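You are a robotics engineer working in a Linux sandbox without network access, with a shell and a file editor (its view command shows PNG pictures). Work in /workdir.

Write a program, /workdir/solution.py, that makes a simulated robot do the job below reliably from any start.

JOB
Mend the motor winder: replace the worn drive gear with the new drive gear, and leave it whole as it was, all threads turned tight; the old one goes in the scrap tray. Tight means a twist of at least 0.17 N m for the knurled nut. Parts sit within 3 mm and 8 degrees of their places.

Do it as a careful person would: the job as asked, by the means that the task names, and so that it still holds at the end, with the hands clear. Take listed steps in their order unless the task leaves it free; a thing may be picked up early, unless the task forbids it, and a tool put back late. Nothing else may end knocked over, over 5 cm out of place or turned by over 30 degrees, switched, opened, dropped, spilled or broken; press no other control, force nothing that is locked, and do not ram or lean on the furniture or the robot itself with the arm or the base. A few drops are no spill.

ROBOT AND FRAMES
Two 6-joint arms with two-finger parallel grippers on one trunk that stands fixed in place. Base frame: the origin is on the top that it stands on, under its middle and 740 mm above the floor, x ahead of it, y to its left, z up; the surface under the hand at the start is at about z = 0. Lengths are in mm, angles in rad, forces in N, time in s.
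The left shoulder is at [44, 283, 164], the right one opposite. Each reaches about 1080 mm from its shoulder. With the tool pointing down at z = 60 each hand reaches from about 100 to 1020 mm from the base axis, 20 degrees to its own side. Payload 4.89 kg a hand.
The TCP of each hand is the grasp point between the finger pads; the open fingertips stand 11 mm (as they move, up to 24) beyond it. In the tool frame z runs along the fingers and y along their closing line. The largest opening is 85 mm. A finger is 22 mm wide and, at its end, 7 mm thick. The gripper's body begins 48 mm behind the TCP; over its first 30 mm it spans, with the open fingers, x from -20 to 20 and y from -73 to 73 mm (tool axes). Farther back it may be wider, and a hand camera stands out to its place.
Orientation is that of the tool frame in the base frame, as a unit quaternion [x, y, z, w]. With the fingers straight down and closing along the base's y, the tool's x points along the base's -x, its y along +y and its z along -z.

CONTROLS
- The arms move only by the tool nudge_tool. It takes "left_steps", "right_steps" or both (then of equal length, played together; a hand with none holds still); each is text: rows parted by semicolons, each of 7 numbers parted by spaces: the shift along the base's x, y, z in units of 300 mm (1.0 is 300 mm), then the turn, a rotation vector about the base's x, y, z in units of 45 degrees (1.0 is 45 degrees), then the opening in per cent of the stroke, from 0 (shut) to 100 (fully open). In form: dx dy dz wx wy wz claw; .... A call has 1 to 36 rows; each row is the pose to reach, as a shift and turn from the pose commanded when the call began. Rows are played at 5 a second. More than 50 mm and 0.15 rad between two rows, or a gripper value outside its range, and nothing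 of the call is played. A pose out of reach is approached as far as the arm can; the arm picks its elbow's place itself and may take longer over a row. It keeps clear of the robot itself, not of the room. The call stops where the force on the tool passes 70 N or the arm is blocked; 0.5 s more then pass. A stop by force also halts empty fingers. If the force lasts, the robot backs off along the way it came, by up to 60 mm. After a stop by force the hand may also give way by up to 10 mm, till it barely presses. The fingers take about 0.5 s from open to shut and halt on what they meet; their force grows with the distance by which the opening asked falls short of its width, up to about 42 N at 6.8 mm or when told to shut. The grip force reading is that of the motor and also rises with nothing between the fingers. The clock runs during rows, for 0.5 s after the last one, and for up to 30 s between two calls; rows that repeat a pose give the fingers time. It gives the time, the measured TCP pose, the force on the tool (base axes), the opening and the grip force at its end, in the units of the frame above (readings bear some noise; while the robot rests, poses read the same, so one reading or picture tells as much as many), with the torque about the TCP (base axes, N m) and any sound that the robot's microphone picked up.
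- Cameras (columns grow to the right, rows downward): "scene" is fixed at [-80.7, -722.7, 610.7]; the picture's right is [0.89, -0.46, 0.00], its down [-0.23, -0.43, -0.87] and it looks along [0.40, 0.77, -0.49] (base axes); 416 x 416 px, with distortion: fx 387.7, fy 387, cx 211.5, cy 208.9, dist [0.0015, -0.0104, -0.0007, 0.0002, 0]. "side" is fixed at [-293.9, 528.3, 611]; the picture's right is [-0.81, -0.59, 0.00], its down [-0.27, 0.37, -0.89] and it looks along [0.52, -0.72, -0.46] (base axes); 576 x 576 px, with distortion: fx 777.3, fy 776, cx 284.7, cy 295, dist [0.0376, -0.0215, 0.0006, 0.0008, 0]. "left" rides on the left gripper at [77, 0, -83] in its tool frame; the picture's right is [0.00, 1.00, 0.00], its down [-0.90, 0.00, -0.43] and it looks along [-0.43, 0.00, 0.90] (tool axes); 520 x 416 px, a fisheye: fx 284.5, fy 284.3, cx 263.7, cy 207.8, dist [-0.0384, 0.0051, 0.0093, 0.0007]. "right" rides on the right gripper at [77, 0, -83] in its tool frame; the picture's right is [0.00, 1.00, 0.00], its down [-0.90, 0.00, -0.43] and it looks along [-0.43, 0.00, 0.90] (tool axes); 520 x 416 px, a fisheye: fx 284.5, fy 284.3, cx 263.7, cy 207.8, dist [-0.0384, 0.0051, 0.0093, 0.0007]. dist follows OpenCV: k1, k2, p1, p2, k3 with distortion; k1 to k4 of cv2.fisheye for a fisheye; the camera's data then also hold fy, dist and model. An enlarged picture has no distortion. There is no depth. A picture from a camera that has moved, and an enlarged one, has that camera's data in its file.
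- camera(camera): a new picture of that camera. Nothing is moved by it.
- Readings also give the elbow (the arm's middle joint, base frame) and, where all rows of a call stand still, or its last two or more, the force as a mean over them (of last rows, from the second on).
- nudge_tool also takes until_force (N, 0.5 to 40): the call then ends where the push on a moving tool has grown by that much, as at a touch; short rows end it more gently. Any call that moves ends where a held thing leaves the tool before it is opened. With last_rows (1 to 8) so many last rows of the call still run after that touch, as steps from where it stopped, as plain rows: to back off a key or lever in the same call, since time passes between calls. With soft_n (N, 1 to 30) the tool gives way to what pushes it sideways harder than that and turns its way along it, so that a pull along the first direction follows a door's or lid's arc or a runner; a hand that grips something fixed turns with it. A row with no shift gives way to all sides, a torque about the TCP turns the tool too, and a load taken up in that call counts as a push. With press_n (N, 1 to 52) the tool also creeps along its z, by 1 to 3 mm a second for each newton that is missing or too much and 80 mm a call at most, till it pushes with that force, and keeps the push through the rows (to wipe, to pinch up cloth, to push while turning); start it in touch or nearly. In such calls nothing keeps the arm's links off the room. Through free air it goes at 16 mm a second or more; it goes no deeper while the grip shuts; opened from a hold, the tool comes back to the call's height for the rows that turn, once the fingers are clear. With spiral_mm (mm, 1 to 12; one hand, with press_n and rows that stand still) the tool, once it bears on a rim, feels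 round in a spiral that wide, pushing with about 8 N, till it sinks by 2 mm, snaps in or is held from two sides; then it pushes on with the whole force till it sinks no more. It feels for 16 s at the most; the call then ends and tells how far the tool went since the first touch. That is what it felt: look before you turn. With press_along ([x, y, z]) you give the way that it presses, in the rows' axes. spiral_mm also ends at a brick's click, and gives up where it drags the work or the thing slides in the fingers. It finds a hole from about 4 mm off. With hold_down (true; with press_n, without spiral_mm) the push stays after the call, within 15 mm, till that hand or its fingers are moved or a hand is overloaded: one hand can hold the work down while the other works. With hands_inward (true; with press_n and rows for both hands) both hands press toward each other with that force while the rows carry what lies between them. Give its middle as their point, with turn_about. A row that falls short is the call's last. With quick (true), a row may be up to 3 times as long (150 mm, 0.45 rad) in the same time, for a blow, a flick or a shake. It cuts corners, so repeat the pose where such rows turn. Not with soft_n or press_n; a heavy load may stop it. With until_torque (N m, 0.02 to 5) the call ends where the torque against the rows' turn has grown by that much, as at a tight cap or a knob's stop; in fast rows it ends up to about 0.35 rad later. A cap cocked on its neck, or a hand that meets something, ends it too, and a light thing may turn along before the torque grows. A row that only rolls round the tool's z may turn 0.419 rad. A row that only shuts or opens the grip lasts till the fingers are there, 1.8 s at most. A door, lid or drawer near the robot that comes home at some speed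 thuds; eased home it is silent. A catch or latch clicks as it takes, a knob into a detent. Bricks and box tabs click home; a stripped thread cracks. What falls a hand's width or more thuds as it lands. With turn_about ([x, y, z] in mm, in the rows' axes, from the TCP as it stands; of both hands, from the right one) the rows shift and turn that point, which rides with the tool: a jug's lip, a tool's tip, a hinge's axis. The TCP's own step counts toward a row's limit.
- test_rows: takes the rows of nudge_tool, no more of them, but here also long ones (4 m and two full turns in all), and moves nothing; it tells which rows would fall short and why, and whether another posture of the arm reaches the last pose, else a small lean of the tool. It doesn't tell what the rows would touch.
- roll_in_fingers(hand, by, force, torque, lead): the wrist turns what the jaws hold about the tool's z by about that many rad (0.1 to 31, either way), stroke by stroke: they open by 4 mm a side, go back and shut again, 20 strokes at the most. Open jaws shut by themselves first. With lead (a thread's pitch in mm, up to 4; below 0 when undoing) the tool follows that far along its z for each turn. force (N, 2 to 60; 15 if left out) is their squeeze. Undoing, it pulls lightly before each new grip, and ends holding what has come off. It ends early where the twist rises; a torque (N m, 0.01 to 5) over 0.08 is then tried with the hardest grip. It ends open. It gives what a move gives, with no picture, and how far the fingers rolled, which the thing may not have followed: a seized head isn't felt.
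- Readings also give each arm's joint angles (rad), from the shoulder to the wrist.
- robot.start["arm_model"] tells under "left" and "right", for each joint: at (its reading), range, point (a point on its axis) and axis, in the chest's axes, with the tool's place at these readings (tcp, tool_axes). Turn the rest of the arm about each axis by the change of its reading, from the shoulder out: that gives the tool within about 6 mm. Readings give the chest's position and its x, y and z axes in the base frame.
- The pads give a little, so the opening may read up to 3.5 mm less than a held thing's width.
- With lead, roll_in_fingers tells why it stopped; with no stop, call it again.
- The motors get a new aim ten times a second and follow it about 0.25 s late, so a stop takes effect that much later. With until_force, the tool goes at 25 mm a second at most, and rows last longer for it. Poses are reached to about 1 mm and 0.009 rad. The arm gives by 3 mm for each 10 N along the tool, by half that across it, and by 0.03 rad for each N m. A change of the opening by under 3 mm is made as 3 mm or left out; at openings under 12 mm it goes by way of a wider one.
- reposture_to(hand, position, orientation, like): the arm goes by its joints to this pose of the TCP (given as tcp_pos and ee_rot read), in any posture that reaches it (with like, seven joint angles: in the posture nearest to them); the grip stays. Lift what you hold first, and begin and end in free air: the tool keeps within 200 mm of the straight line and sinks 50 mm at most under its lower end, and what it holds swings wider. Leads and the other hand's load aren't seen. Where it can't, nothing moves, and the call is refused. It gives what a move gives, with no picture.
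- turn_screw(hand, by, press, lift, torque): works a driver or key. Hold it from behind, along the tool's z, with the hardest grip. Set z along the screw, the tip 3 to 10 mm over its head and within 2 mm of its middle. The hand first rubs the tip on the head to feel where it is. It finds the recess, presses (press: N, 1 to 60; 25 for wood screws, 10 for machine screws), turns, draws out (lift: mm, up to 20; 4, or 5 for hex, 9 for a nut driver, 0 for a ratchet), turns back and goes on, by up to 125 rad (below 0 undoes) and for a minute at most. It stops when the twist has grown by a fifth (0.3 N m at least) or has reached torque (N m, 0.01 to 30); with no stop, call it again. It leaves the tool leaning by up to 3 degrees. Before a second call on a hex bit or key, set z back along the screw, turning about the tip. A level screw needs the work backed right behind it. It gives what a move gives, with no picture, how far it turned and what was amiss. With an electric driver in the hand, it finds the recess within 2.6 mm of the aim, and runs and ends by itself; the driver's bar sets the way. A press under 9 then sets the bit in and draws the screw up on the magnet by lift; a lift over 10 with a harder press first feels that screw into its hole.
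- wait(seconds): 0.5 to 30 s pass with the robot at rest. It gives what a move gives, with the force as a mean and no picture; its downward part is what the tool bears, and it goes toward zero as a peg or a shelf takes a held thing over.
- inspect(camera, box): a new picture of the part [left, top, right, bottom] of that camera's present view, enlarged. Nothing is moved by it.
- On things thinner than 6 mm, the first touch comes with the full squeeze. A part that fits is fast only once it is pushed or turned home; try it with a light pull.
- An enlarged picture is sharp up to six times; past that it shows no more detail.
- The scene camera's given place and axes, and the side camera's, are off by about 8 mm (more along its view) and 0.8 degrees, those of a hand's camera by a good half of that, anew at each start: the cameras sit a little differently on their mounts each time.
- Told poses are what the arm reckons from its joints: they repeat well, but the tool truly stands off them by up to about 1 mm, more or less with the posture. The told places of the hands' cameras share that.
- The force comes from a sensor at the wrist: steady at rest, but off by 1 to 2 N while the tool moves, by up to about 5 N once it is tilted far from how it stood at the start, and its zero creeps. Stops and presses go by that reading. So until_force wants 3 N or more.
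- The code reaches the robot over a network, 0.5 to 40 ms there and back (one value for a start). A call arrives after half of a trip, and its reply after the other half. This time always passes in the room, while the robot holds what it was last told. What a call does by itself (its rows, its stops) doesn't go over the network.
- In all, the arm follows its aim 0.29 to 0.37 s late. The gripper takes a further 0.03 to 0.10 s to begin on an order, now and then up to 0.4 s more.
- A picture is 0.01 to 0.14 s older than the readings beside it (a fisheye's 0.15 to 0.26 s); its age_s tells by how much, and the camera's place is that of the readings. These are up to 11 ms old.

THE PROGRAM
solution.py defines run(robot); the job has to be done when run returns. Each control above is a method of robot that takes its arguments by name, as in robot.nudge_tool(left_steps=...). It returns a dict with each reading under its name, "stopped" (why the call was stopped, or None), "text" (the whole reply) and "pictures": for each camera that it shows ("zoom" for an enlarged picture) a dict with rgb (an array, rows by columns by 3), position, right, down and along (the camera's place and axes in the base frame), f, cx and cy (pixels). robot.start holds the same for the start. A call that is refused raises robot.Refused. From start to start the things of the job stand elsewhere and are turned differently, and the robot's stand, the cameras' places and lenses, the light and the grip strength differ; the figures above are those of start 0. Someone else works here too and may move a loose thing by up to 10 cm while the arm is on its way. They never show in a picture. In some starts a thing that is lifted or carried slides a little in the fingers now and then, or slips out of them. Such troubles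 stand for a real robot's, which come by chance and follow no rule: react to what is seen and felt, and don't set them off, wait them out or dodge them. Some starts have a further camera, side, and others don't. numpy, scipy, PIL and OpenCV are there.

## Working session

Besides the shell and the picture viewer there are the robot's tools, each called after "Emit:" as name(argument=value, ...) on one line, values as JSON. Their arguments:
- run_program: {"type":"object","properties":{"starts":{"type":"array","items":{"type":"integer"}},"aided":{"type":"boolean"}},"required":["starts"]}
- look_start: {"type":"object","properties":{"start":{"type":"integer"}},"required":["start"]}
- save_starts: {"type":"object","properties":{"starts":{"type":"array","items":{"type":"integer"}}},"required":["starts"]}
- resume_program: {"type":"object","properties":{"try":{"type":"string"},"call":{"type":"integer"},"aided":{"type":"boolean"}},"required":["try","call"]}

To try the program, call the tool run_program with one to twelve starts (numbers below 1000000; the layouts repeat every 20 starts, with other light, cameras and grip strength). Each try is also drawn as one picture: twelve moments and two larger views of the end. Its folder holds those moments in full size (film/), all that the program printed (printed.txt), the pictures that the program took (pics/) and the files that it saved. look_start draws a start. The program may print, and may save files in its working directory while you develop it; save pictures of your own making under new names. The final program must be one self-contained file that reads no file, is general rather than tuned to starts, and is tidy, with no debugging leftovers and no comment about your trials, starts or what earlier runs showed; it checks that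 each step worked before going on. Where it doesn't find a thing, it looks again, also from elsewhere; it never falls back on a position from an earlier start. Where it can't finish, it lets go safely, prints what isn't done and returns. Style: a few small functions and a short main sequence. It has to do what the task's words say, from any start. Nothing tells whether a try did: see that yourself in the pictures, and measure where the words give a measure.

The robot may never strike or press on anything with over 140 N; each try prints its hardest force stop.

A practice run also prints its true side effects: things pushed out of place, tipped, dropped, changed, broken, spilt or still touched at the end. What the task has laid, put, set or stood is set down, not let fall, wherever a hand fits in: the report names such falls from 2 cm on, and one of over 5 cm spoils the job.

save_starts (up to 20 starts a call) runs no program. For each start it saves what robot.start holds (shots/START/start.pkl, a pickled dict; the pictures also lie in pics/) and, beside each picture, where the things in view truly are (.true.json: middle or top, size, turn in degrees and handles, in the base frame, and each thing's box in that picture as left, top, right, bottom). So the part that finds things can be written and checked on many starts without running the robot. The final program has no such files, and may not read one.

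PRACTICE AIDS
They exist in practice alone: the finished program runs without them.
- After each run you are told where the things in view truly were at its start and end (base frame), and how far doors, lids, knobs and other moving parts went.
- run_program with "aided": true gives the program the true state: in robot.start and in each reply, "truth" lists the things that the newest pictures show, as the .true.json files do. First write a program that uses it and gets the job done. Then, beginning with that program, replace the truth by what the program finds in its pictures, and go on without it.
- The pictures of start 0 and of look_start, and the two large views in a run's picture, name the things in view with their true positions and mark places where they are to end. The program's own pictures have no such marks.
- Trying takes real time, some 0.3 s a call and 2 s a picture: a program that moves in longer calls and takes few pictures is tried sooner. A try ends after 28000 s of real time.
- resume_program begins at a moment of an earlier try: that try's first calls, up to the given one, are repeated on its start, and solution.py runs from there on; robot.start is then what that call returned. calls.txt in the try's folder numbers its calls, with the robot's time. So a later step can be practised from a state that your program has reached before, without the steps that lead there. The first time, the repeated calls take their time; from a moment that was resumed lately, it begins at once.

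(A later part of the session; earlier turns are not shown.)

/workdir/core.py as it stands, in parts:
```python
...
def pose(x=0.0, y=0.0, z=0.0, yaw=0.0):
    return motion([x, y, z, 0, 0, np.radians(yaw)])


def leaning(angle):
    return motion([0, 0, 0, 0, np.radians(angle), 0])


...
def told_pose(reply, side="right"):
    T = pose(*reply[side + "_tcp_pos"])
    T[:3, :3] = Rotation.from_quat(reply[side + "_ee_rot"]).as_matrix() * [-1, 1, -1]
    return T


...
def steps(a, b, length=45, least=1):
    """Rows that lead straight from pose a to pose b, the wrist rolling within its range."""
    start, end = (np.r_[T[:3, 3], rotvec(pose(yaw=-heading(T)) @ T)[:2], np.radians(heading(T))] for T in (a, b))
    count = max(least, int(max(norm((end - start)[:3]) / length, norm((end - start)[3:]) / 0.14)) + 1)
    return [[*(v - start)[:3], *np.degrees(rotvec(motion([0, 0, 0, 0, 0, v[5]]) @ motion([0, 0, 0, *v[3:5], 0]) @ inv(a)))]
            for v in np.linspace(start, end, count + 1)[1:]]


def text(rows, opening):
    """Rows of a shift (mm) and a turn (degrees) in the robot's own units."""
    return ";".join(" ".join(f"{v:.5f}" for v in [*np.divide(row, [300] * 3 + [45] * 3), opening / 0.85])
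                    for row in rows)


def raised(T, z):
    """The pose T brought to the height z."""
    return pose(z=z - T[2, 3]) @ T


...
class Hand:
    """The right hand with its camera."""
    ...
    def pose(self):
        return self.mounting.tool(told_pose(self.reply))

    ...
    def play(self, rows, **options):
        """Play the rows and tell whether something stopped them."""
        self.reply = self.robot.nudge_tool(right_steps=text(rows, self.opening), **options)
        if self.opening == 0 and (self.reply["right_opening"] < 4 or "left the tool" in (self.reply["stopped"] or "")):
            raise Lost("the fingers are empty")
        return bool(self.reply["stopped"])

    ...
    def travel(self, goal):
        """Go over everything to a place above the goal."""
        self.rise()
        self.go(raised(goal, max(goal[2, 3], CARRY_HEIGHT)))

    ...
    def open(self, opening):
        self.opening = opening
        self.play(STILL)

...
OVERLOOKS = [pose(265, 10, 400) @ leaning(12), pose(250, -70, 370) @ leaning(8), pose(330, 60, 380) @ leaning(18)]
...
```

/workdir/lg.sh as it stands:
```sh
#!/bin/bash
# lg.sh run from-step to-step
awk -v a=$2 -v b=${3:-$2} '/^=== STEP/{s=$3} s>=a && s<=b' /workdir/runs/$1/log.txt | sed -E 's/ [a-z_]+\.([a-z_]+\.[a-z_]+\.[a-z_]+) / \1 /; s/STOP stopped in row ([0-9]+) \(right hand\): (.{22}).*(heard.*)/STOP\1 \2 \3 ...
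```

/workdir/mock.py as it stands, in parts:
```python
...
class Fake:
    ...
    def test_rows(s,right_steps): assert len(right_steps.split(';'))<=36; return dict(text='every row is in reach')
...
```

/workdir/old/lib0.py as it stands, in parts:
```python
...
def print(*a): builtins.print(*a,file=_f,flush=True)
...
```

```bash
cd /workdir && for r in 013_start1 013_start11; do echo "#### $r"; W=150 ./lg.sh $r 6 10 | grep -v "regrip\|grasp\|travel\|rise" | grep -v "screw_on.roll.*0.12} *$"; done
```

```text
#### 013_start1
=== STEP 6 install_gear new gear after call 215 cpu 49
217 fetch.choose.reaches TEST every row is in reach
220 fetch.sight.look PIC new drive [231,-249,22] y123.0 t0 f0.0
    FIT GEAR 0.86 230.6 -249.3 0.0 y32.5 t(-0.0 0.0)  from guess -0.0 0.2 0.0 y-0.1 t(-0.0 0.0)  in hand 0.0 0.4 -149.3 y0.0 t(0.1 -0.2)
    FIT GEAR 0.85 230.8 -249.5 0.0 y32.5 t(-0.0 0.0)  from guess 0.1 -0.2 0.0 y0.0 t(-0.0 0.0)  in hand 0.4 0.1 -64.3 y0.0 t(0.2 -0.2)
232 install_gear.put_on.go t338 201.6 -62.5 131.5 y89.9 t(0.0 -0.2) F [-0.4,-0.1,0.0] Tz 0.0 op 14.0   
234 put_on.see_held.look PIC new drive [202,-62,111] y-175.0 t0 f89.0
    FIT GEAR 0.69 201.5 -62.6 89.5 y94.9 t(0.2 -0.0)  from guess 0.2 0.5 0.4 y5.0 t(0.4 0.1)  in hand -0.4 0.1 -42.2 y5.0 t(0.2 0.4)
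235 install_gear.put_on.go t339 201.6 -62.5 124.0 y84.7 t(0.0 -0.2) F [0.6,-0.2,-0.2] Tz 0.01 op 14.0   
236 put_on.settle.go t340 203.0 -63.0 119.4 y84.8 t(0.0 -0.2) F [-0.1,-0.1,-0.4] Tz 0.03 op 14.0   
237 put_on.settle.go t341 201.6 -62.2 119.4 y84.8 t(-0.6 -0.3) F [-0.1,-0.1,-0.5] Tz 0.02 op 14.0   
238 put_on.settle.go t342 201.6 -62.2 119.3 y84.8 t(0.0 -0.2) F [0.2,-0.3,-0.2] Tz 0.01 op 14.0   
239 install_gear.put_on.feel t344 202.3 -62.3 97.2 y84.8 t(0.0 -0.2) F [-0.1,0.5,0.4] Tz 0.02 op 14.0 {'force': 6} STOP7 the force on the tool 
240 install_gear.put_on.open t345 202.3 -62.4 97.2 y84.8 t(0.0 -0.2) F [0.1,-0.1,-0.2] Tz 0.02 op 23.6   
=== STEP 7 put_on cover after call 241 cpu 49
243 fetch.choose.reaches TEST every row is in reach
246 fetch.sight.look PIC winder co [301,-149,10] y-59.0 t0 f0.0
    FIT COVER 0.88 300.7 -149.7 0.0 y30.3 t(0.0 0.0)  from guess 0.2 -0.2 0.0 y-0.0 t(0.0 0.0)  in hand -19.9 -0.7 -150.5 y-90.3 t(0.0 0.1)
    FIT COVER 0.87 300.7 -149.7 0.0 y30.3 t(0.0 0.0)  from guess 0.0 0.0 0.0 y0.0 t(0.0 0.0)  in hand -19.7 0.1 -52.4 y-89.8 t(0.0 -0.2)
258 put_on.go t361 202.0 -21.0 132.5 y89.6 t(-0.2 -0.8) F [0.2,-0.6,0.2] Tz 0.02 op 24.0   
260 put_on.see_held.look PIC winder co [202,-41,111] y-90.0 t0 f101.0
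    FIT COVER 0.79 201.9 -41.2 102.2 y-0.3 t(0.5 -0.3)  from guess -0.5 0.1 0.7 y-0.2 t(-0.0 -0.3)  in hand -20.8 -0.1 -30.3 y-89.9 t(-0.5 -0.3)
261 put_on.go t363 201.6 -20.0 125.5 y89.7 t(0.2 -0.1) F [0.0,-0.3,-0.5] Tz 0.03 op 24.0   
262 put_on.settle.go t364 202.0 -19.9 120.8 y89.7 t(0.3 -0.2) F [-0.3,-0.3,-0.2] Tz 0.03 op 24.0   
263 put_on.feel t366 202.1 -19.5 100.3 y89.5 t(0.3 -0.2) F [-0.2,0.0,0.4] Tz 0.04 op 24.0 {'force': 6} STOP8 the force on the tool 
264 put_on t383 202.7 -20.6 99.6 y89.0 t(0.7 -0.3) F [-2.6,3.4,5.7] Tz 0.57 op 24.0 {'press_n': 8,'spiral_mm': 2,'press_along': [0,0,-1]}  the right t
265 put_on.go t384 202.5 -20.7 105.2 y89.0 t(0.7 -0.6) F [-0.4,3.4,-2.1] Tz 0.04 op 24.0   
266 put_on.go t384 202.7 -20.6 132.9 y89.7 t(0.5 0.2) F [0.1,0.2,-0.9] Tz -0.01 op 24.0   
268 put_on.see_held.look PIC winder co [203,-41,109] y-90.0 t1 f99.0
    FIT COVER 0.80 202.4 -41.3 99.8 y-0.1 t(-0.5 0.1)  from guess 0.1 -0.1 -2.7 y0.1 t(-0.0 -0.1)  in hand -20.9 -0.2 -32.9 y-89.8 t(-0.6 -0.4)
269 put_on.go t386 202.2 -19.8 128.3 y89.7 t(0.2 -0.5) F [0.3,-0.3,-0.9] Tz 0.02 op 24.0   
270 put_on.settle.go t387 202.6 -20.2 123.3 y89.7 t(0.6 -0.4) F [-0.4,0.1,-0.4] Tz 0.03 op 24.0   
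271 put_on.settle.go t388 201.3 -20.3 123.1 y89.7 t(0.6 -0.4) F [0.4,0.3,-0.4] Tz 0.02 op 24.0   
272 put_on.settle.go t389 202.5 -20.0 122.8 y89.7 t(0.2 -0.5) F [0.0,-0.5,-0.9] Tz 0.01 op 24.0   
273 put_on.feel t391 201.8 -20.0 99.7 y89.7 t(0.2 -0.5) F [-0.4,0.4,0.3] Tz 0.03 op 24.0 {'force': 6} STOP7 the force on the tool 
274 put_on.open t392 201.8 -20.0 99.6 y89.7 t(0.2 -0.5) F [0.2,0.1,0.5] Tz 0.02 op 34.0   
=== STEP 8 screw_on right nut after call 275 cpu 50
277 fetch.choose.reaches TEST every row is in reach
280 fetch.sight.look PIC knurled n [290,201,7] y15.0 t0 f0.0; knurled n [180,-179,7] y-15.0 t0 f0.0
    FIT NUT 0.81 180.1 -179.4 0.0 y74.6 t(-0.0 -0.0)  from guess 0.4 0.0 0.0 y-0.3 t(-0.0 -0.0)  in hand 0.8 -0.9 -149.6 y-15.1 t(-0.2 -0.1)
    FIT NUT 0.17 182.4 -177.7 0.0 y64.5 t(0.0 -0.0)  from guess 2.2 -1.8 0.0 y-10.0 t(0.0 0.0)  in hand 1.9 -2.1 -49.3 y-25.2 t(-0.2 -0.1)
287 find.survey.look PIC knurled n [290,201,7] y15.0 t0 f0.0; knurled n [164,-266,7] y-15.0 t0 f0.0
289 find.survey.look PIC knurled n [290,201,7] y15.0 t0 f0.0; knurled n [164,-266,7] y-15.0 t0 f0.0
291 find.survey.look PIC knurled n [290,201,7] y15.0 t0 f0.0; knurled n [164,-266,7] y-15.0 t0 f0.0
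293 find.look PIC knurled n [290,201,7] y15.0 t0 f0.0; knurled n [164,-266,7] y-15.0 t0 f0.0
295 fetch.choose.reaches TEST right hand would fall short: row 4 (row 4: the arm would meet the robot's body; short by 1
296 fetch.choose.reaches TEST every row is in reach
299 fetch.sight.look PIC knurled n [290,201,7] y15.0 t0 f0.0; knurled n [164,-266,7] y-15.0 t0 f0.0
    FIT NUT 0.75 164.5 -266.5 0.0 y-15.1 t(-0.0 -0.0)  from guess 0.5 -0.1 0.0 y0.0 t(0.0 -0.0)  in hand 27.4 0.6 -146.8 y-74.4 t(11.6 -2.9)
    FIT NUT 0.72 164.0 -266.6 0.0 y-14.7 t(0.0 -0.0)  from guess -0.5 -0.2 0.0 y0.4 t(0.0 -0.0)  in hand 7.9 -0.4 -50.7 y-74.5 t(11.2 -3.2)
309 screw_on.put_on.go t425 202.0 -116.0 126.7 y-105.3 t(0.5 12.0) F [-0.3,0.8,0.7] Tz 0.0 op 24.0   
311 put_on.see_held.look PIC knurled n [290,201,7] y15.0 t0 f0.0; knurled n [203,-112,104] y180.0 t1 f98.0
    FIT NUT 0.91 203.0 -113.3 98.0 y179.6 t(-0.0 0.9)  from guess -0.4 -0.0 0.5 y0.1 t(0.1 0.7)  in hand 3.0 0.2 -28.7 y-74.8 t(11.5 -2.6)
312 screw_on.put_on.go t427 200.6 -115.1 118.7 y-105.2 t(-0.4 11.4) F [0.4,0.1,1.0] Tz 0.03 op 24.0   
313 put_on.settle.go t428 202.3 -115.5 113.3 y-104.8 t(-0.3 11.4) F [-0.1,1.2,0.7] Tz 0.0 op 24.0   
314 put_on.settle.go t428 200.9 -115.0 114.6 y-105.3 t(-0.5 11.8) F [0.4,0.4,0.3] Tz 0.02 op 24.0   
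315 put_on.settle.go t429 201.2 -115.8 113.2 y-104.8 t(-0.3 11.4) F [0.1,0.5,0.8] Tz 0.0 op 24.0   
316 screw_on.put_on.feel t430 200.9 -116.1 105.9 y-105.3 t(-0.2 12.1) F [0.0,1.1,1.7] Tz -0.01 op 24.0 {'force': 6} STOP4 the force on the tool 
317 screw_on.put_on.open t432 201.0 -116.0 105.9 y-105.3 t(-0.6 11.9) F [0.1,0.8,0.6] Tz 0.03 op 34.8   
    FIT NUT 0.44 201.3 -112.9 71.5 y187.0 t(-0.0 -0.0)  from guess 0.7 0.3 0.0 y7.0 t(-0.0 -0.0)  in hand 0.5 0.6 -27.3 y-8.1 t(-0.0 0.2)
    FIT NUT 0.54 201.5 -112.9 71.0 y185.9 t(0.0 -0.0)  from guess 0.6 0.2 0.0 y5.9 t(0.0 -0.0)  in hand 1.2 -0.2 -27.1 y-9.6 t(-0.1 0.0)
360 screw_on.roll t508 202.0 -112.7 98.1 y55.7 t(0.0 0.0) F [1.3,0.1,0.0] Tz -0.11 op 23.2 {'torque': 0.12} STOP7 the torque grew by the
361 screw_on.roll t509 202.0 -112.7 98.1 y52.8 t(0.1 0.1) F [1.4,0.8,0.4] Tz 0.09 op 23.2   
362 screw_on.roll t510 202.0 -112.7 98.1 y48.6 t(-0.1 0.0) F [-1.1,-0.5,1.1] Tz 0.15 op 23.2   
363 screw_on.roll t510 202.0 -112.7 98.1 y44.8 t(-0.1 0.0) F [-0.6,-1.6,0.5] Tz 0.15 op 23.2   
364 screw_on.roll t511 202.0 -112.7 98.1 y40.9 t(-0.1 0.0) F [-0.6,0.2,-0.4] Tz 0.32 op 23.2   
365 let_go.open t512 202.0 -112.7 98.1 y40.2 t(-0.3 -0.0) F [-0.5,0.0,-0.4] Tz 0.01 op 36.4   
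=== STEP 9 screw_on left nut after call 366 cpu 52
368 fetch.choose.reaches TEST every row is in reach
371 fetch.sight.look PIC knurled n [290,201,7] y15.0 t0 f0.0; knurled n [202,-112,77] y154.0 t0 f71.0
    FIT NUT 0.82 290.3 200.6 0.0 y104.6 t(-0.0 0.0)  from guess 0.2 -0.6 0.0 y-0.5 t(-0.0 0.0)  in hand 0.1 -0.7 -150.4 y14.4 t(-0.2 0.3)
    FIT NUT 0.80 290.0 200.6 0.0 y104.6 t(-0.0 -0.0)  from guess 0.0 0.3 0.0 y-0.0 t(-0.0 -0.0)  in hand 0.5 0.1 -49.0 y14.8 t(0.1 0.1)
383 screw_on.put_on.go t532 202.4 31.6 124.6 y-75.5 t(0.4 -0.3) F [-0.3,0.0,0.7] Tz 0.02 op 24.0   
385 put_on.see_held.look PIC knurled n [203,32,104] y-149.0 t3 f97.0; knurled n [202,-112,77] y154.0 t0 f71.0
    FIT NUT 0.88 202.9 31.9 98.1 y-59.4 t(2.9 -0.3)  from guess -0.0 1.2 0.7 y1.1 t(2.9 -0.2)  in hand -0.1 0.4 -26.7 y16.0 t(2.5 -0.0)
386 screw_on.put_on.go t534 202.8 30.9 116.4 y-76.0 t(-2.6 -0.4) F [0.0,0.1,0.0] Tz 0.02 op 24.0   
387 put_on.settle.go t534 203.1 32.2 112.4 y-76.5 t(-2.6 -0.9) F [0.4,-0.3,0.1] Tz 0.0 op 24.0   
388 put_on.settle.go t535 202.1 30.6 111.2 y-76.0 t(-2.1 -0.9) F [0.7,0.0,0.0] Tz 0.02 op 24.0   
389 put_on.settle.go t536 203.3 32.2 111.2 y-76.1 t(-2.6 -0.9) F [-0.4,0.6,0.0] Tz 0.01 op 24.0   
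390 screw_on.put_on.feel t537 202.8 31.9 104.2 y-76.9 t(-2.4 -0.9) F [-0.7,0.0,0.3] Tz -0.17 op 23.6 {'force': 6} STOP4 the force on the tool 
391 screw_on.put_on.open t538 202.7 31.8 104.2 y-76.4 t(-2.2 -0.9) F [-0.1,-0.3,-0.4] Tz 0.01 op 34.4   
    FIT NUT 0.49 201.6 30.8 71.5 y188.0 t(0.0 -0.0)  from guess 0.4 0.3 0.0 y8.0 t(0.0 -0.0)  in hand 0.5 -0.3 -27.7 y-7.1 t(0.0 0.2)
    FIT NUT 0.47 201.7 30.9 71.0 y180.7 t(0.0 -0.0)  from guess 0.3 0.3 0.0 y0.7 t(0.0 -0.0)  in hand 0.4 0.3 -26.8 y-14.2 t(0.1 -0.2)
434 screw_on.roll t615 202.3 31.5 98.4 y64.4 t(-0.1 -0.1) F [-0.4,0.3,0.3] Tz -0.05 op 24.8 {'torque': 0.12} STOP7 the torque grew by the
435 screw_on.roll t616 202.3 31.4 98.4 y60.9 t(-0.1 -0.1) F [0.8,1.1,-0.2] Tz 0.01 op 24.8   
436 screw_on.roll t616 202.3 31.4 98.4 y57.0 t(-0.1 -0.1) F [-0.8,-0.9,0.6] Tz 0.07 op 24.8   
437 screw_on.roll t617 202.3 31.4 98.4 y53.0 t(-0.1 -0.1) F [1.0,0.8,0.0] Tz 0.13 op 24.8   
438 screw_on.roll t618 202.3 31.4 98.4 y48.9 t(-0.2 -0.1) F [-0.2,0.6,-0.1] Tz 0.13 op 24.4   
439 screw_on.roll t619 202.4 31.4 98.4 y44.7 t(-0.0 -0.1) F [-0.7,0.0,-0.1] Tz 0.05 op 24.0   
440 screw_on.roll t620 202.4 31.4 98.4 y41.0 t(-0.0 -0.1) F [-0.5,0.4,0.6] Tz 0.11 op 23.2   
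441 screw_on.roll t620 202.4 31.4 98.4 y36.8 t(-0.0 -0.1) F [-0.7,-0.1,1.1] Tz 0.13 op 23.2   
442 screw_on.roll t621 202.5 31.4 98.4 y33.1 t(-0.0 -0.1) F [-0.3,0.0,0.6] Tz 0.19 op 23.2   
443 screw_on.roll t622 202.5 31.4 98.3 y29.2 t(-0.1 -0.2) F [-0.3,-0.7,0.5] Tz 0.23 op 23.2   
444 screw_on.roll t623 202.5 31.4 98.3 y25.4 t(-0.1 -0.2) F [-0.1,-0.3,0.4] Tz 0.15 op 23.2   
445 screw_on.roll t624 202.5 31.4 98.3 y21.5 t(-0.2 -0.2) F [0.6,-1.5,0.7] Tz 0.28 op 23.2   
446 screw_on.roll t624 202.5 31.4 98.3 y17.4 t(-0.1 -0.2) F [0.4,0.2,-0.6] Tz 0.36 op 23.2   
447 let_go.open t626 202.5 31.4 98.3 y16.7 t(-0.3 -0.2) F [-0.4,0.1,-0.8] Tz 0.0 op 36.4   
=== STEP 10 put_on crank after call 448 cpu 53
450 fetch.choose.reaches TEST every row is in reach
453 fetch.sight.look PIC winder cr [286,111,16] y-179.0 t0 f0.0
    FIT CRANK 0.91 290.6 110.9 0.0 y0.4 t(-0.0 0.0)  from guess 0.4 0.2 0.0 y0.1 t(-0.0 0.0)  in hand 0.6 0.4 -150.3 y-0.1 t(0.1 -0.0)
    FIT CRANK 0.87 290.3 110.6 -0.0 y0.4 t(-0.0 0.0)  from guess -0.4 -0.3 -0.0 y0.0 t(-0.0 0.0)  in hand 0.2 -0.1 -46.6 y-0.0 t(0.1 -0.0)
465 put_on.go t641 202.0 -62.4 136.6 y-0.5 t(-0.0 0.1) F [0.2,0.1,0.4] Tz 0.03 op 20.4   
467 put_on.see_held.look PIC winder cr [197,-62,128] y180.0 t0 f112.0
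    FIT CRANK 0.71 202.2 -62.5 112.2 y-0.5 t(-0.2 0.4)  from guess -0.2 -0.2 0.2 y-0.5 t(-0.1 0.5)  in hand 0.3 -0.1 -24.4 y-0.0 t(-0.3 0.3)
468 put_on.go t643 201.9 -62.6 129.2 y0.0 t(0.1 -0.3) F [-0.4,0.5,-0.3] Tz 0.02 op 20.4   
469 put_on.settle.go t644 201.6 -62.8 124.2 y-0.5 t(0.5 -0.1) F [-0.4,-0.1,-0.4] Tz 0.01 op 20.4   
470 put_on.settle.go t645 201.7 -62.7 124.1 y0.0 t(0.0 -0.3) F [-0.2,-0.2,-0.4] Tz 0.0 op 20.4   
471 put_on.feel t646 201.6 -62.4 112.0 y0.0 t(0.1 -0.3) F [-0.3,0.0,0.0] Tz 0.02 op 20.4 {'force': 6} STOP4 the force on the tool 
472 put_on.open t647 201.6 -62.5 111.9 y0.0 t(0.1 -0.3) F [-0.1,0.2,-0.4] Tz 0.02 op 30.0   
#### 013_start11
=== STEP 6 install_gear new gear after call 205 cpu 46
207 fetch.choose.reaches TEST every row is in reach
210 fetch.sight.look PIC new drive [110,-11,22] y138.0 t0 f0.0
    FIT GEAR 0.89 109.8 -10.6 -0.0 y-41.7 t(0.0 -0.0)  from guess -0.2 -0.7 -0.0 y-0.0 t(0.0 -0.0)  in hand 2.2 0.8 -149.4 y135.2 t(-0.4 0.1)
    FIT GEAR 0.85 110.1 -10.5 -0.0 y-41.7 t(0.0 -0.0)  from guess 0.2 0.3 -0.0 y0.0 t(-0.0 0.0)  in hand -0.7 0.9 -64.6 y134.7 t(-0.2 -0.3)
222 install_gear.put_on.go t345 202.9 -61.2 131.4 y45.4 t(-0.2 0.1) F [0.1,0.2,0.5] Tz 0.03 op 14.1   
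224 put_on.see_held.look PIC new drive [202,-62,110] y0.0 t0 f89.0
    FIT GEAR 0.79 202.7 -61.6 88.4 y180.0 t(0.2 0.0)  from guess -0.2 -0.0 -0.1 y-0.0 t(-0.1 0.1)  in hand -0.5 0.1 -42.7 y134.7 t(-0.0 -0.1)
225 install_gear.put_on.go t347 203.1 -61.1 124.8 y45.4 t(-0.2 0.1) F [0.1,0.2,0.6] Tz 0.03 op 14.1   
226 put_on.settle.go t348 202.0 -61.0 119.9 y45.4 t(-0.2 0.1) F [0.3,0.2,0.1] Tz 0.0 op 14.1   
227 put_on.settle.go t349 203.3 -61.2 119.7 y45.3 t(0.1 -0.3) F [-0.1,0.1,0.5] Tz 0.0 op 14.1   
228 put_on.settle.go t350 202.0 -61.5 119.5 y45.9 t(-0.3 0.2) F [-0.2,0.1,-0.1] Tz 0.01 op 14.1   
229 install_gear.put_on.feel t352 202.9 -61.1 97.4 y45.3 t(-0.2 0.2) F [-0.1,0.5,1.4] Tz 0.02 op 14.1 {'force': 6} STOP7 the force on the tool 
230 install_gear.put_on.open t353 202.9 -61.1 97.3 y45.3 t(-0.2 0.2) F [0.0,0.2,0.8] Tz 0.02 op 23.9   
=== STEP 7 put_on cover after call 231 cpu 47
233 fetch.choose.reaches TEST every row is in reach
236 fetch.sight.look PIC winder co [331,-39,10] y-90.0 t0 f0.0
    FIT COVER 0.95 330.8 -38.8 0.0 y0.1 t(-0.0 -0.0)  from guess 0.3 -0.0 0.0 y0.1 t(-0.0 -0.0)  in hand -19.7 0.8 -149.3 y-89.9 t(0.1 0.1)
    FIT COVER 0.95 330.6 -39.0 0.0 y0.1 t(0.0 -0.0)  from guess -0.3 -0.2 0.0 y0.0 t(0.0 -0.0)  in hand -20.2 -0.7 -53.8 y-89.9 t(0.1 0.0)
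248 put_on.go t369 202.2 -19.4 132.3 y89.8 t(0.1 0.1) F [0.2,0.5,-0.5] Tz 0.02 op 23.9   
250 put_on.see_held.look PIC winder co [202,-39,112] y-90.0 t0 f102.0
    FIT COVER 0.85 202.2 -39.1 102.1 y0.1 t(0.1 0.3)  from guess -0.8 0.5 0.2 y-0.1 t(0.2 0.4)  in hand -19.7 -0.0 -30.2 y-89.9 t(0.2 0.4)
251 put_on.go t371 201.2 -20.5 125.8 y89.8 t(-0.5 0.2) F [0.0,0.5,0.0] Tz 0.01 op 23.9   
252 put_on.settle.go t372 202.3 -20.6 120.1 y89.8 t(-0.4 0.1) F [-0.3,0.7,-0.7] Tz 0.0 op 23.9   
253 put_on.settle.go t373 202.4 -19.3 119.5 y89.8 t(-0.4 0.6) F [-0.2,0.6,-1.3] Tz 0.01 op 23.9   
254 put_on.settle.go t374 201.4 -20.5 120.3 y89.9 t(-0.4 0.1) F [0.3,0.5,-0.8] Tz -0.01 op 23.9   
255 put_on.feel t376 201.4 -20.5 96.4 y89.9 t(-0.4 0.2) F [-0.1,0.3,0.4] Tz 0.01 op 23.9 {'force': 6} STOP8 the force on the tool 
256 put_on.open t377 201.4 -20.5 96.3 y89.9 t(-0.4 0.1) F [0.5,0.8,0.5] Tz 0.0 op 33.8   
=== STEP 8 screw_on right nut after call 257 cpu 47
259 fetch.choose.reaches TEST every row is in reach
262 fetch.sight.look PIC knurled n [300,111,7] y16.0 t0 f0.0; knurled n [171,-189,7] y22.0 t0 f0.0
    FIT NUT 0.83 170.6 -188.9 0.0 y82.5 t(0.0 0.0)  from guess 0.3 0.1 0.0 y7.7 t(0.0 0.0)  in hand -0.2 -0.4 -149.8 y-7.3 t(-0.0 -0.1)
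    FIT NUT 0.77 170.3 -189.0 0.0 y82.4 t(0.0 -0.0)  from guess -0.1 0.2 0.0 y-0.2 t(0.0 -0.0)  in hand 0.5 0.8 -49.3 y-14.8 t(0.3 0.1)
273 screw_on.put_on.go t398 202.3 -112.3 124.2 y-104.8 t(-0.2 -0.1) F [0.0,0.7,0.4] Tz 0.01 op 23.9   
275 put_on.see_held.look PIC knurled n [300,111,7] y16.0 t0 f0.0; knurled n [202,-112,104] y-179.0 t0 f97.0
    FIT NUT 0.89 202.5 -111.7 97.7 y-119.4 t(0.1 0.2)  from guess -0.4 -0.2 0.6 y0.5 t(0.2 -0.1)  in hand -0.6 0.2 -26.7 y-14.7 t(0.3 0.2)
276 screw_on.put_on.go t400 202.3 -111.9 116.7 y-105.3 t(-0.2 -0.1) F [-0.3,0.9,0.5] Tz 0.03 op 23.9   
277 put_on.settle.go t401 202.5 -113.0 111.2 y-105.3 t(-0.7 -0.2) F [-0.5,0.3,0.1] Tz 0.03 op 23.9   
278 put_on.settle.go t402 201.3 -111.8 111.4 y-105.3 t(-0.2 -0.6) F [-0.4,0.3,0.6] Tz 0.01 op 23.9   
279 put_on.settle.go t402 202.5 -113.1 112.5 y-105.3 t(-0.2 -0.1) F [-0.7,0.4,0.0] Tz 0.03 op 23.9   
280 screw_on.put_on.feel t404 202.1 -112.0 104.3 y-105.7 t(-0.5 -0.2) F [-0.7,0.8,1.7] Tz -0.18 op 23.6 {'force': 6} STOP4 the force on the tool 
281 screw_on.put_on.open t405 202.0 -112.0 104.3 y-105.1 t(-0.5 -0.2) F [-0.3,0.6,0.8] Tz 0.01 op 34.6   
    FIT NUT 0.42 201.8 -112.3 71.5 y186.8 t(0.0 -0.0)  from guess 0.5 0.3 0.0 y6.8 t(0.0 -0.0)  in hand 0.7 -0.1 -27.5 y-8.5 t(0.0 -0.1)
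    FIT NUT 0.42 201.9 -112.4 71.0 y185.4 t(0.0 -0.0)  from guess 0.5 0.4 0.0 y5.4 t(0.0 -0.0)  in hand 0.8 0.6 -27.4 y-9.6 t(0.1 -0.0)
324 screw_on.roll t486 201.9 -112.6 98.1 y64.5 t(0.1 -0.1) F [-0.6,0.1,1.5] Tz -0.05 op 23.2 {'torque': 0.12} STOP7 the torque grew by the
325 screw_on.roll t486 201.8 -112.5 98.1 y61.1 t(0.1 -0.1) F [-0.8,0.3,1.1] Tz 0.15 op 23.2   
326 screw_on.roll t487 201.8 -112.5 98.1 y57.1 t(0.1 0.1) F [0.8,0.6,0.6] Tz 0.11 op 23.2   
327 screw_on.roll t488 201.8 -112.5 98.1 y53.1 t(-0.1 0.1) F [1.0,1.1,0.5] Tz 0.16 op 23.2   
328 screw_on.roll t489 201.8 -112.5 98.1 y49.0 t(0.0 0.1) F [-0.1,1.0,0.7] Tz 0.21 op 23.2   
329 screw_on.roll t490 201.8 -112.5 98.1 y45.3 t(0.1 0.1) F [0.2,1.1,0.6] Tz 0.31 op 23.2   
330 let_go.open t491 201.8 -112.5 98.1 y44.7 t(0.0 0.1) F [0.0,0.2,0.7] Tz 0.03 op 36.5   
=== STEP 9 screw_on left nut after call 331 cpu 48
333 fetch.choose.reaches TEST every row is in reach
336 fetch.sight.look PIC knurled n [300,111,7] y16.0 t0 f0.0; knurled n [202,-112,77] y158.0 t0 f71.0
    FIT NUT 0.95 300.7 110.6 0.0 y75.7 t(0.0 -0.0)  from guess 0.1 -0.2 0.0 y0.8 t(0.0 -0.0)  in hand -0.3 -0.5 -150.2 y-14.4 t(-0.1 0.2)
    FIT NUT 0.89 300.7 110.3 0.0 y75.6 t(-0.0 -0.0)  from guess -0.2 -0.0 0.0 y-0.0 t(-0.0 -0.0)  in hand -0.0 -0.1 -49.6 y-14.9 t(0.1 -0.1)
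348 screw_on.put_on.go t512 203.0 32.2 123.3 y-104.8 t(-0.4 -0.1) F [0.2,-0.1,0.5] Tz 0.0 op 23.9   
350 put_on.see_held.look PIC knurled n [203,32,103] y-180.0 t1 f97.0; knurled n [202,-112,77] y158.0 t0 f71.0
    FIT NUT 0.89 203.0 32.0 97.3 y-119.5 t(0.8 0.2)  from guess -0.2 0.5 0.2 y0.5 t(1.2 0.3)  in hand 0.3 0.3 -26.1 y-14.8 t(1.3 0.2)
351 screw_on.put_on.go t514 202.4 32.2 115.7 y-105.2 t(-1.2 0.1) F [-0.5,0.0,0.3] Tz 0.03 op 23.9   
352 put_on.settle.go t514 202.5 32.3 111.1 y-105.2 t(-1.4 0.2) F [-0.7,0.5,0.4] Tz 0.03 op 23.9   
353 put_on.settle.go t515 202.5 32.3 111.1 y-105.2 t(-1.4 -0.3) F [-0.5,0.3,0.1] Tz 0.02 op 23.9   
354 put_on.settle.go t516 202.2 31.0 111.1 y-105.2 t(-1.4 0.2) F [-0.9,0.2,-0.1] Tz 0.03 op 23.9   
355 screw_on.put_on.feel t518 202.7 32.0 103.7 y-105.3 t(-1.3 0.2) F [-0.5,0.7,0.8] Tz -0.11 op 23.9 {'force': 6} STOP4 the force on the tool 
356 screw_on.put_on.open t519 202.7 32.1 103.7 y-105.3 t(-1.3 -0.3) F [-0.8,0.3,0.3] Tz 0.01 op 35.0   
    FIT NUT 0.54 201.9 31.6 71.5 y188.0 t(0.0 -0.0)  from guess 0.3 0.2 0.0 y8.0 t(0.0 -0.0)  in hand 0.4 -0.0 -26.7 y-7.3 t(-0.3 -0.1)
    FIT NUT 0.66 202.0 31.7 71.0 y186.0 t(0.0 -0.0)  from guess 0.2 0.1 0.0 y6.0 t(0.0 -0.0)  in hand 0.2 0.6 -27.3 y-9.0 t(0.5 0.0)
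399 screw_on.roll t596 202.2 31.7 98.1 y55.9 t(0.4 0.0) F [-1.1,0.6,0.4] Tz -0.1 op 23.2 {'torque': 0.12} STOP7 the torque grew by the
400 screw_on.roll t597 202.1 31.7 98.1 y52.5 t(0.2 -0.1) F [-1.4,1.2,0.4] Tz 0.18 op 23.2   
401 screw_on.roll t598 202.1 31.8 98.1 y48.7 t(0.3 0.0) F [-0.4,-0.9,2.7] Tz 0.15 op 23.2   
402 screw_on.roll t599 202.1 31.7 98.1 y44.7 t(0.2 -0.1) F [0.5,-0.7,0.6] Tz 0.2 op 23.2   
403 screw_on.roll t600 202.1 31.7 98.1 y40.9 t(0.2 -0.1) F [-0.7,0.5,0.5] Tz 0.32 op 23.2   
404 let_go.open t601 202.1 31.7 98.1 y40.4 t(0.2 -0.1) F [-0.6,0.9,0.7] Tz -0.02 op 36.5   
=== STEP 10 put_on crank after call 405 cpu 49
407 fetch.choose.reaches TEST every row is in reach
410 fetch.sight.look PIC winder cr [296,-190,16] y-180.0 t0 f0.0
    FIT CRANK 0.94 300.8 -189.4 0.0 y0.3 t(0.0 0.0)  from guess 0.2 0.3 0.0 y0.6 t(0.0 0.0)  in hand 0.7 0.6 -150.3 y0.5 t(0.0 -0.3)
    FIT CRANK 0.19 301.9 -186.4 0.0 y-0.5 t(0.0 0.0)  from guess 1.2 3.1 -0.0 y-0.9 t(-0.0 0.0)  in hand 1.3 3.1 -46.9 y-0.8 t(0.1 -0.3)
417 find.survey.look PIC winder cr [351,-186,16] y-178.0 t0 f0.0
419 find.survey.look PIC winder cr [351,-186,16] y-178.0 t0 f0.0
421 find.survey.look PIC winder cr [351,-186,16] y-178.0 t0 f0.0
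423 find.look PIC winder cr [351,-186,16] y-178.0 t0 f0.0
425 fetch.choose.reaches TEST every row is in reach
428 fetch.sight.look PIC winder cr [351,-186,16] y-178.0 t0 f0.0
    FIT CRANK 0.95 355.4 -186.0 0.0 y1.6 t(0.0 0.0)  from guess -0.6 -0.2 0.0 y-0.0 t(0.0 0.0)  in hand -1.3 -0.2 -149.6 y0.3 t(0.2 0.2)
    FIT CRANK 0.85 355.3 -186.2 -0.0 y1.5 t(0.0 0.0)  from guess -0.2 -0.1 -0.0 y-0.1 t(-0.0 0.0)  in hand 0.1 -0.4 -46.8 y-0.2 t(-0.3 -0.1)
439 put_on.go t639 202.8 -62.0 137.3 y0.2 t(-0.1 -0.3) F [0.1,0.4,0.3] Tz 0.01 op 20.5   
441 put_on.see_held.look PIC winder cr [198,-62,128] y-180.0 t0 f112.0
    FIT CRANK 0.77 202.8 -62.1 111.8 y0.3 t(0.0 -0.0)  from guess 0.2 0.2 -0.4 y0.2 t(-0.2 -0.1)  in hand 0.1 0.0 -25.5 y0.0 t(0.1 0.2)
442 put_on.go t641 201.5 -61.8 130.9 y-0.3 t(-0.6 -0.2) F [-0.6,0.5,-0.1] Tz 0.03 op 20.5   
443 put_on.settle.go t642 201.5 -61.9 125.5 y0.2 t(-0.1 -0.3) F [-0.1,0.4,0.1] Tz 0.02 op 20.5   
444 put_on.feel t643 202.2 -61.9 113.4 y0.2 t(-0.1 -0.3) F [-0.6,0.2,1.5] Tz 0.02 op 20.5 {'force': 6} STOP4 the force on the tool 
445 put_on.open t644 202.2 -61.9 113.3 y0.2 t(-0.1 -0.3) F [-0.6,0.2,1.1] Tz 0.03 op 30.0   
```

```bash
cd /workdir && cp solution.py old/sol_013.py && cat core.py > solution.py && cat >> solution.py <<'E'

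def run(robot):
    import os, time
    k = int(os.getcwd().split('start')[-1]) % 3
    hand = Hand(robot); f = open('log.txt', 'w')
    aside = steps(told_pose(hand.reply, "left"), pose(480, 290, 480), least=12)
    hand.play(steps(hand.pose, OVERLOOKS[0], least=12), left_steps=text(aside, 85))
    hand.travel(pose(240, 0, 150, 45))
    P = [(x, y) for x in (30, 70, 110, 150) for y in (-320, -240, -160, -90, 0, 90, 160, 240, 320) if np.hypot(x, y) > 65] + [(230, 320), (310, 340), (230, -340), (420, 250)]
    t0 = time.time()
    for x, y in P[k::3]:
        out = []
        for yaw in (-90, -45, 0, 45, 90, 135, 180):
            res = '  . '
            for lean in (0, 15, -15, 30, -30, 45):
                goal = pose(x, y, 15, yaw) @ leaning(lean) @ pose(z=12)
                rows = steps(hand.pose, raised(goal, 150))
                rows = rows[-1::-8][::-1] + steps(hand.pose, goal)[-1:]
                t = robot.test_rows(right_steps=text(rows, 40))['text']
                if 'every row' in t: res = '%3d ' % lean; break
                if lean == 0: why = t
            out.append(res)
        print(x, y, '|', ''.join(out), int(time.time() - t0), why[:260].replace('\n', ' ') if 'why' in dir() else '', file=f, flush=True)
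E
```

```text
(no output)
```

Emit:
run_program(starts=[0,1,2], aided=true)

```text
start 0: the program ran to its end; ended at 22 s after 373 calls; force stops 0; side effects: none; picture: runs/014_start0/film.png
truly, at the start (base frame, mm): double gear middle [202.0, -30.0, 56.0], turned -90.0 degrees; new drive gear middle [255.0, -190.0, 22.0], turned -25.0 degrees; winder cover middle [202.0, -40.0, 76.0], turned -90.0 degrees; winder crank middle [197.0, -62.0, 104.0], turned 180.0 degrees; knurled nut middle [202.0, 32.0, 77.0], turned -90.0 degrees; knurled nut middle [202.0, -112.0, 77.0], turned -90.0 degrees; worn drive gear middle [202.0, -62.0, 77.0], turned -90.0 degrees; scrap tray top [325.0, 65.0, 4.0], turned 82.0 degrees; winder leaflet middle [553.0, -70.0, 133.0], turned -90.0 degrees; clamp bar middle [407.0, -365.0, 16.0], turned 0.0 degrees; clamp bar middle [357.0, -365.0, 16.0], turned 0.0 degrees; wing rib middle [242.0, -328.0, 18.0], turned -90.0 degrees; root rib middle [242.0, -355.0, 18.0], turned -90.0 degrees; wing rib middle [242.0, -382.0, 18.0], turned -90.0 degrees; root rib middle [242.0, -409.0, 18.0], turned -90.0 degrees; wing rib middle [242.0, -436.0, 18.0], turned -90.0 degrees
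truly, at the end (base frame, mm): double gear middle [202.0, -30.0, 56.0], turned -90.0 degrees; new drive gear middle [255.0, -190.0, 22.0], turned -25.0 degrees; winder cover middle [202.0, -40.0, 76.0], turned -90.0 degrees; winder crank middle [197.0, -62.0, 104.0], turned 180.0 degrees; knurled nut middle [202.0, 32.0, 77.0], turned -90.0 degrees; knurled nut middle [202.0, -112.0, 77.0], turned -90.0 degrees; worn drive gear middle [202.0, -62.0, 77.0], turned -90.0 degrees; scrap tray top [325.0, 65.0, 4.0], turned 82.0 degrees; winding hook middle [202.0, 2.0, 38.0], turned to 0.0 degrees (shut 0.0, open 360.0); scrap tray middle [325.0, 65.0, 15.0], turned 82.0 degrees; winder leaflet middle [553.0, -70.0, 133.0], turned -90.0 degrees; wing rib middle [242.0, -328.0, 18.0], turned -90.0 degrees; root rib middle [242.0, -355.0, 18.0], turned -90.0 degrees; wing rib middle [242.0, -382.0, 18.0], turned -90.0 degrees; clamp bar middle [357.0, -365.0, 16.0], turned 0.0 degrees; clamp bar middle [407.0, -365.0, 16.0], turned 0.0 degrees
truly, parts that move: winding hook turns from 0 (shut) to 360 (open) degrees: 0 at the start, 0 to 0 on the way, 0 at the end

start 1: the program ran to its end; ended at 8 s after 311 calls; force stops 0; side effects: none; picture: runs/014_start1/film.png
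truly, at the start (base frame, mm): double gear middle [202.0, -30.0, 56.0], turned -90.0 degrees; new drive gear middle [231.0, -249.0, 22.0], turned 123.0 degrees; winder cover middle [202.0, -40.0, 76.0], turned -90.0 degrees; winder crank middle [197.0, -62.0, 104.0], turned 180.0 degrees; knurled nut middle [202.0, 32.0, 77.0], turned -90.0 degrees; knurled nut middle [202.0, -112.0, 77.0], turned -90.0 degrees; worn drive gear middle [202.0, -62.0, 77.0], turned -90.0 degrees; scrap tray top [125.0, 157.0, 4.0], turned -69.0 degrees; winder leaflet middle [465.0, 26.0, 133.0], turned -94.0 degrees; clamp bar middle [407.0, -365.0, 16.0], turned 0.0 degrees
truly, at the end (base frame, mm): double gear middle [202.0, -30.0, 56.0], turned -90.0 degrees; new drive gear middle [231.0, -249.0, 22.0], turned 123.0 degrees; winder cover middle [202.0, -40.0, 76.0], turned -90.0 degrees; winder crank middle [197.0, -62.0, 104.0], turned 180.0 degrees; knurled nut middle [202.0, 32.0, 77.0], turned -90.0 degrees; knurled nut middle [202.0, -112.0, 77.0], turned -90.0 degrees; worn drive gear middle [202.0, -62.0, 77.0], turned -90.0 degrees; scrap tray top [125.0, 157.0, 4.0], turned -69.0 degrees; winding hook middle [202.0, 2.0, 38.0], turned to 0.0 degrees (shut 0.0, open 360.0); winder leaflet middle [465.0, 26.0, 133.0], turned -94.0 degrees; scrap tray middle [125.0, 157.0, 15.0], turned -69.0 degrees; wing rib middle [242.0, -328.0, 18.0], turned -90.0 degrees; root rib middle [242.0, -355.0, 18.0], turned -90.0 degrees; wing rib middle [242.0, -382.0, 18.0], turned -90.0 degrees; clamp bar middle [357.0, -365.0, 16.0], turned 0.0 degrees; clamp bar middle [407.0, -365.0, 16.0], turned 0.0 degrees
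truly, parts that move: winding hook turns from 0 (shut) to 360 (open) degrees: 0 at the start, 0 to 0 on the way, 0 at the end

start 2: the program ran to its end; ended at 7 s after 287 calls; force stops 0; side effects: none; picture: runs/014_start2/film.png
truly, at the start (base frame, mm): double gear middle [252.0, 70.0, 56.0], turned -90.0 degrees; new drive gear middle [240.0, -112.0, 22.0], turned 83.0 degrees; winder cover middle [252.0, 60.0, 76.0], turned -90.0 degrees; winder crank middle [247.0, 38.0, 104.0], turned 180.0 degrees; knurled nut middle [252.0, 132.0, 77.0], turned -90.0 degrees; knurled nut middle [252.0, -12.0, 77.0], turned -90.0 degrees; worn drive gear middle [252.0, 38.0, 77.0], turned -90.0 degrees; scrap tray top [192.0, 254.0, 4.0], turned -75.0 degrees; winder leaflet middle [528.0, 97.0, 133.0], turned -83.0 degrees; wing rib middle [292.0, -228.0, 18.0], turned -90.0 degrees
truly, at the end (base frame, mm): double gear middle [252.0, 70.0, 56.0], turned -90.0 degrees; new drive gear middle [240.0, -112.0, 22.0], turned 83.0 degrees; winder cover middle [252.0, 60.0, 76.0], turned -90.0 degrees; winder crank middle [247.0, 38.0, 104.0], turned 180.0 degrees; knurled nut middle [252.0, 132.0, 77.0], turned -90.0 degrees; knurled nut middle [252.0, -12.0, 77.0], turned -90.0 degrees; worn drive gear middle [252.0, 38.0, 77.0], turned -90.0 degrees; scrap tray top [192.0, 254.0, 4.0], turned -75.0 degrees; wing rib middle [292.0, -228.0, 18.0], turned -90.0 degrees; root rib middle [292.0, -255.0, 18.0], turned -90.0 degrees; scrap tray middle [192.0, 254.0, 15.0], turned -75.0 degrees; winder leaflet middle [528.0, 97.0, 133.0], turned -83.0 degrees; wing rib middle [292.0, -282.0, 18.0], turned -90.0 degrees; root rib middle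 [292.0, -309.0, 18.0], turned -90.0 degrees; clamp bar middle [407.0, -265.0, 16.0], turned 0.0 degrees; wing rib middle [292.0, -336.0, 18.0], turned -90.0 degrees
```

```bash
cd /workdir; cat runs/014_*/log.txt | sort -n -k1 -k2 | awk -F'|' '{printf "%-9s|%s\n",$1,substr($2,1,34)}'; cat runs/014_*/log.txt | sort -n -k1 -k2 | sed -n '1p;5p;8p;17p'
```

```text
30 -320  |   .   .   .   .   .   .   .  28 r
30 -240  | -15 -30   .  45  15  30  45  14 r
30 -160  |   0   0   0   0   0   0   0  2 
30 -90   |   0  15   .   .   0   0   .  38 r
30 90    |   .   .   .  15  15   .   .  31 r
30 160   |   .  30   .   .   . -30   .  22 r
30 240   |   .   .   .   .   .   .   .  69 r
30 320   |   .   .   .   .   .   .   .  67 r
70 -320  |   .   .   .   .   .   .   .  46 r
70 -240  | -15 -30   .  30  15  30   .  83 r
70 -160  |   0   0   0   0   0   0   0  68 r
70 -90   |   0   0   0   0   0   0   0  47 r
70 0     |   .   .  30   .   .   .   0  99 r
70 90    |   0   0   0   0   0   0   0  70 r
70 160   |  30  30   .   . -15 -15   .  62 r
70 240   |   .   .   .   .   .   .   .  128 
70 320   |   .   .   .   .   .   .   .  102 
110 -320 |   .   .   .   .   .   .   .  83 r
110 -240 | -15 -30   .  30  15  30   .  143 
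110 -160 |   0   0   0   0   0   0   0  104 
110 -90  |   0   0   0   0   0   0   0  85 r
110 0    |   0   0   0   0   0   0   0  146 
110 90   |   0   0   0   0   0   0   0  106 
110 160  |  30  30  45   . -15 -15   .  99 r
110 240  |   .   .   .   .   .   .   .  174 
110 320  |   .   .   .   .   .   .   .  139 
150 -320 |   .   .   .  45   .   .   .  117 
150 -240 | -15 -30  30  15  15  30 -15  183 
150 -160 |   0   0   0   0   0   0   0  140 
150 -90  |   0   0   0   0   0   0   0  119 
150 0    |   0   0   0   0   0   0   0  184 
150 90   |   0   0   0   0   0   0   0  142 
150 160  |  15  15   0 -30   0   0   0  122 
150 240  |   .  45   .   .   . -30   .  207 
150 320  |   .   .   .   .   .   .   .  170 
230 -340 | -30   .  30  15  30   .   .  181 
230 320  |   0   0  15   0   0   0   0  126 
310 340  |   0   0   0   0   0   0   0  209 
420 250  |   0   0   0   0   0   0   0  128 
30 -320 |   .   .   .   .   .   .   .  28 right hand would fall short: row 3, 4 (row 3: the arm would meet the robot's body; short by 127.0 mm and 0.785 rad; no clear posture reaches the last pose from here)
30 90 |   .   .   .  15  15   .   .  31 right hand would fall short: row 4 (row 4: the arm would meet the robot's body; short by 42.0 mm and 0.0 rad; no clear posture reaches the last pose from here)
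30 320 |   .   .   .   .   .   .   .  67 right hand would fall short: row 3, 4 (row 3: the arm would meet the other arm; short by 183.0 mm and 1.134 rad; no clear posture reaches the last pose from here)
70 320 |   .   .   .   .   .   .   .  102 right hand would fall short: row 3, 4 (row 3: the arm would meet the other arm; short by 160.0 mm and 1.047 rad; no clear posture reaches the last pose from here)
```

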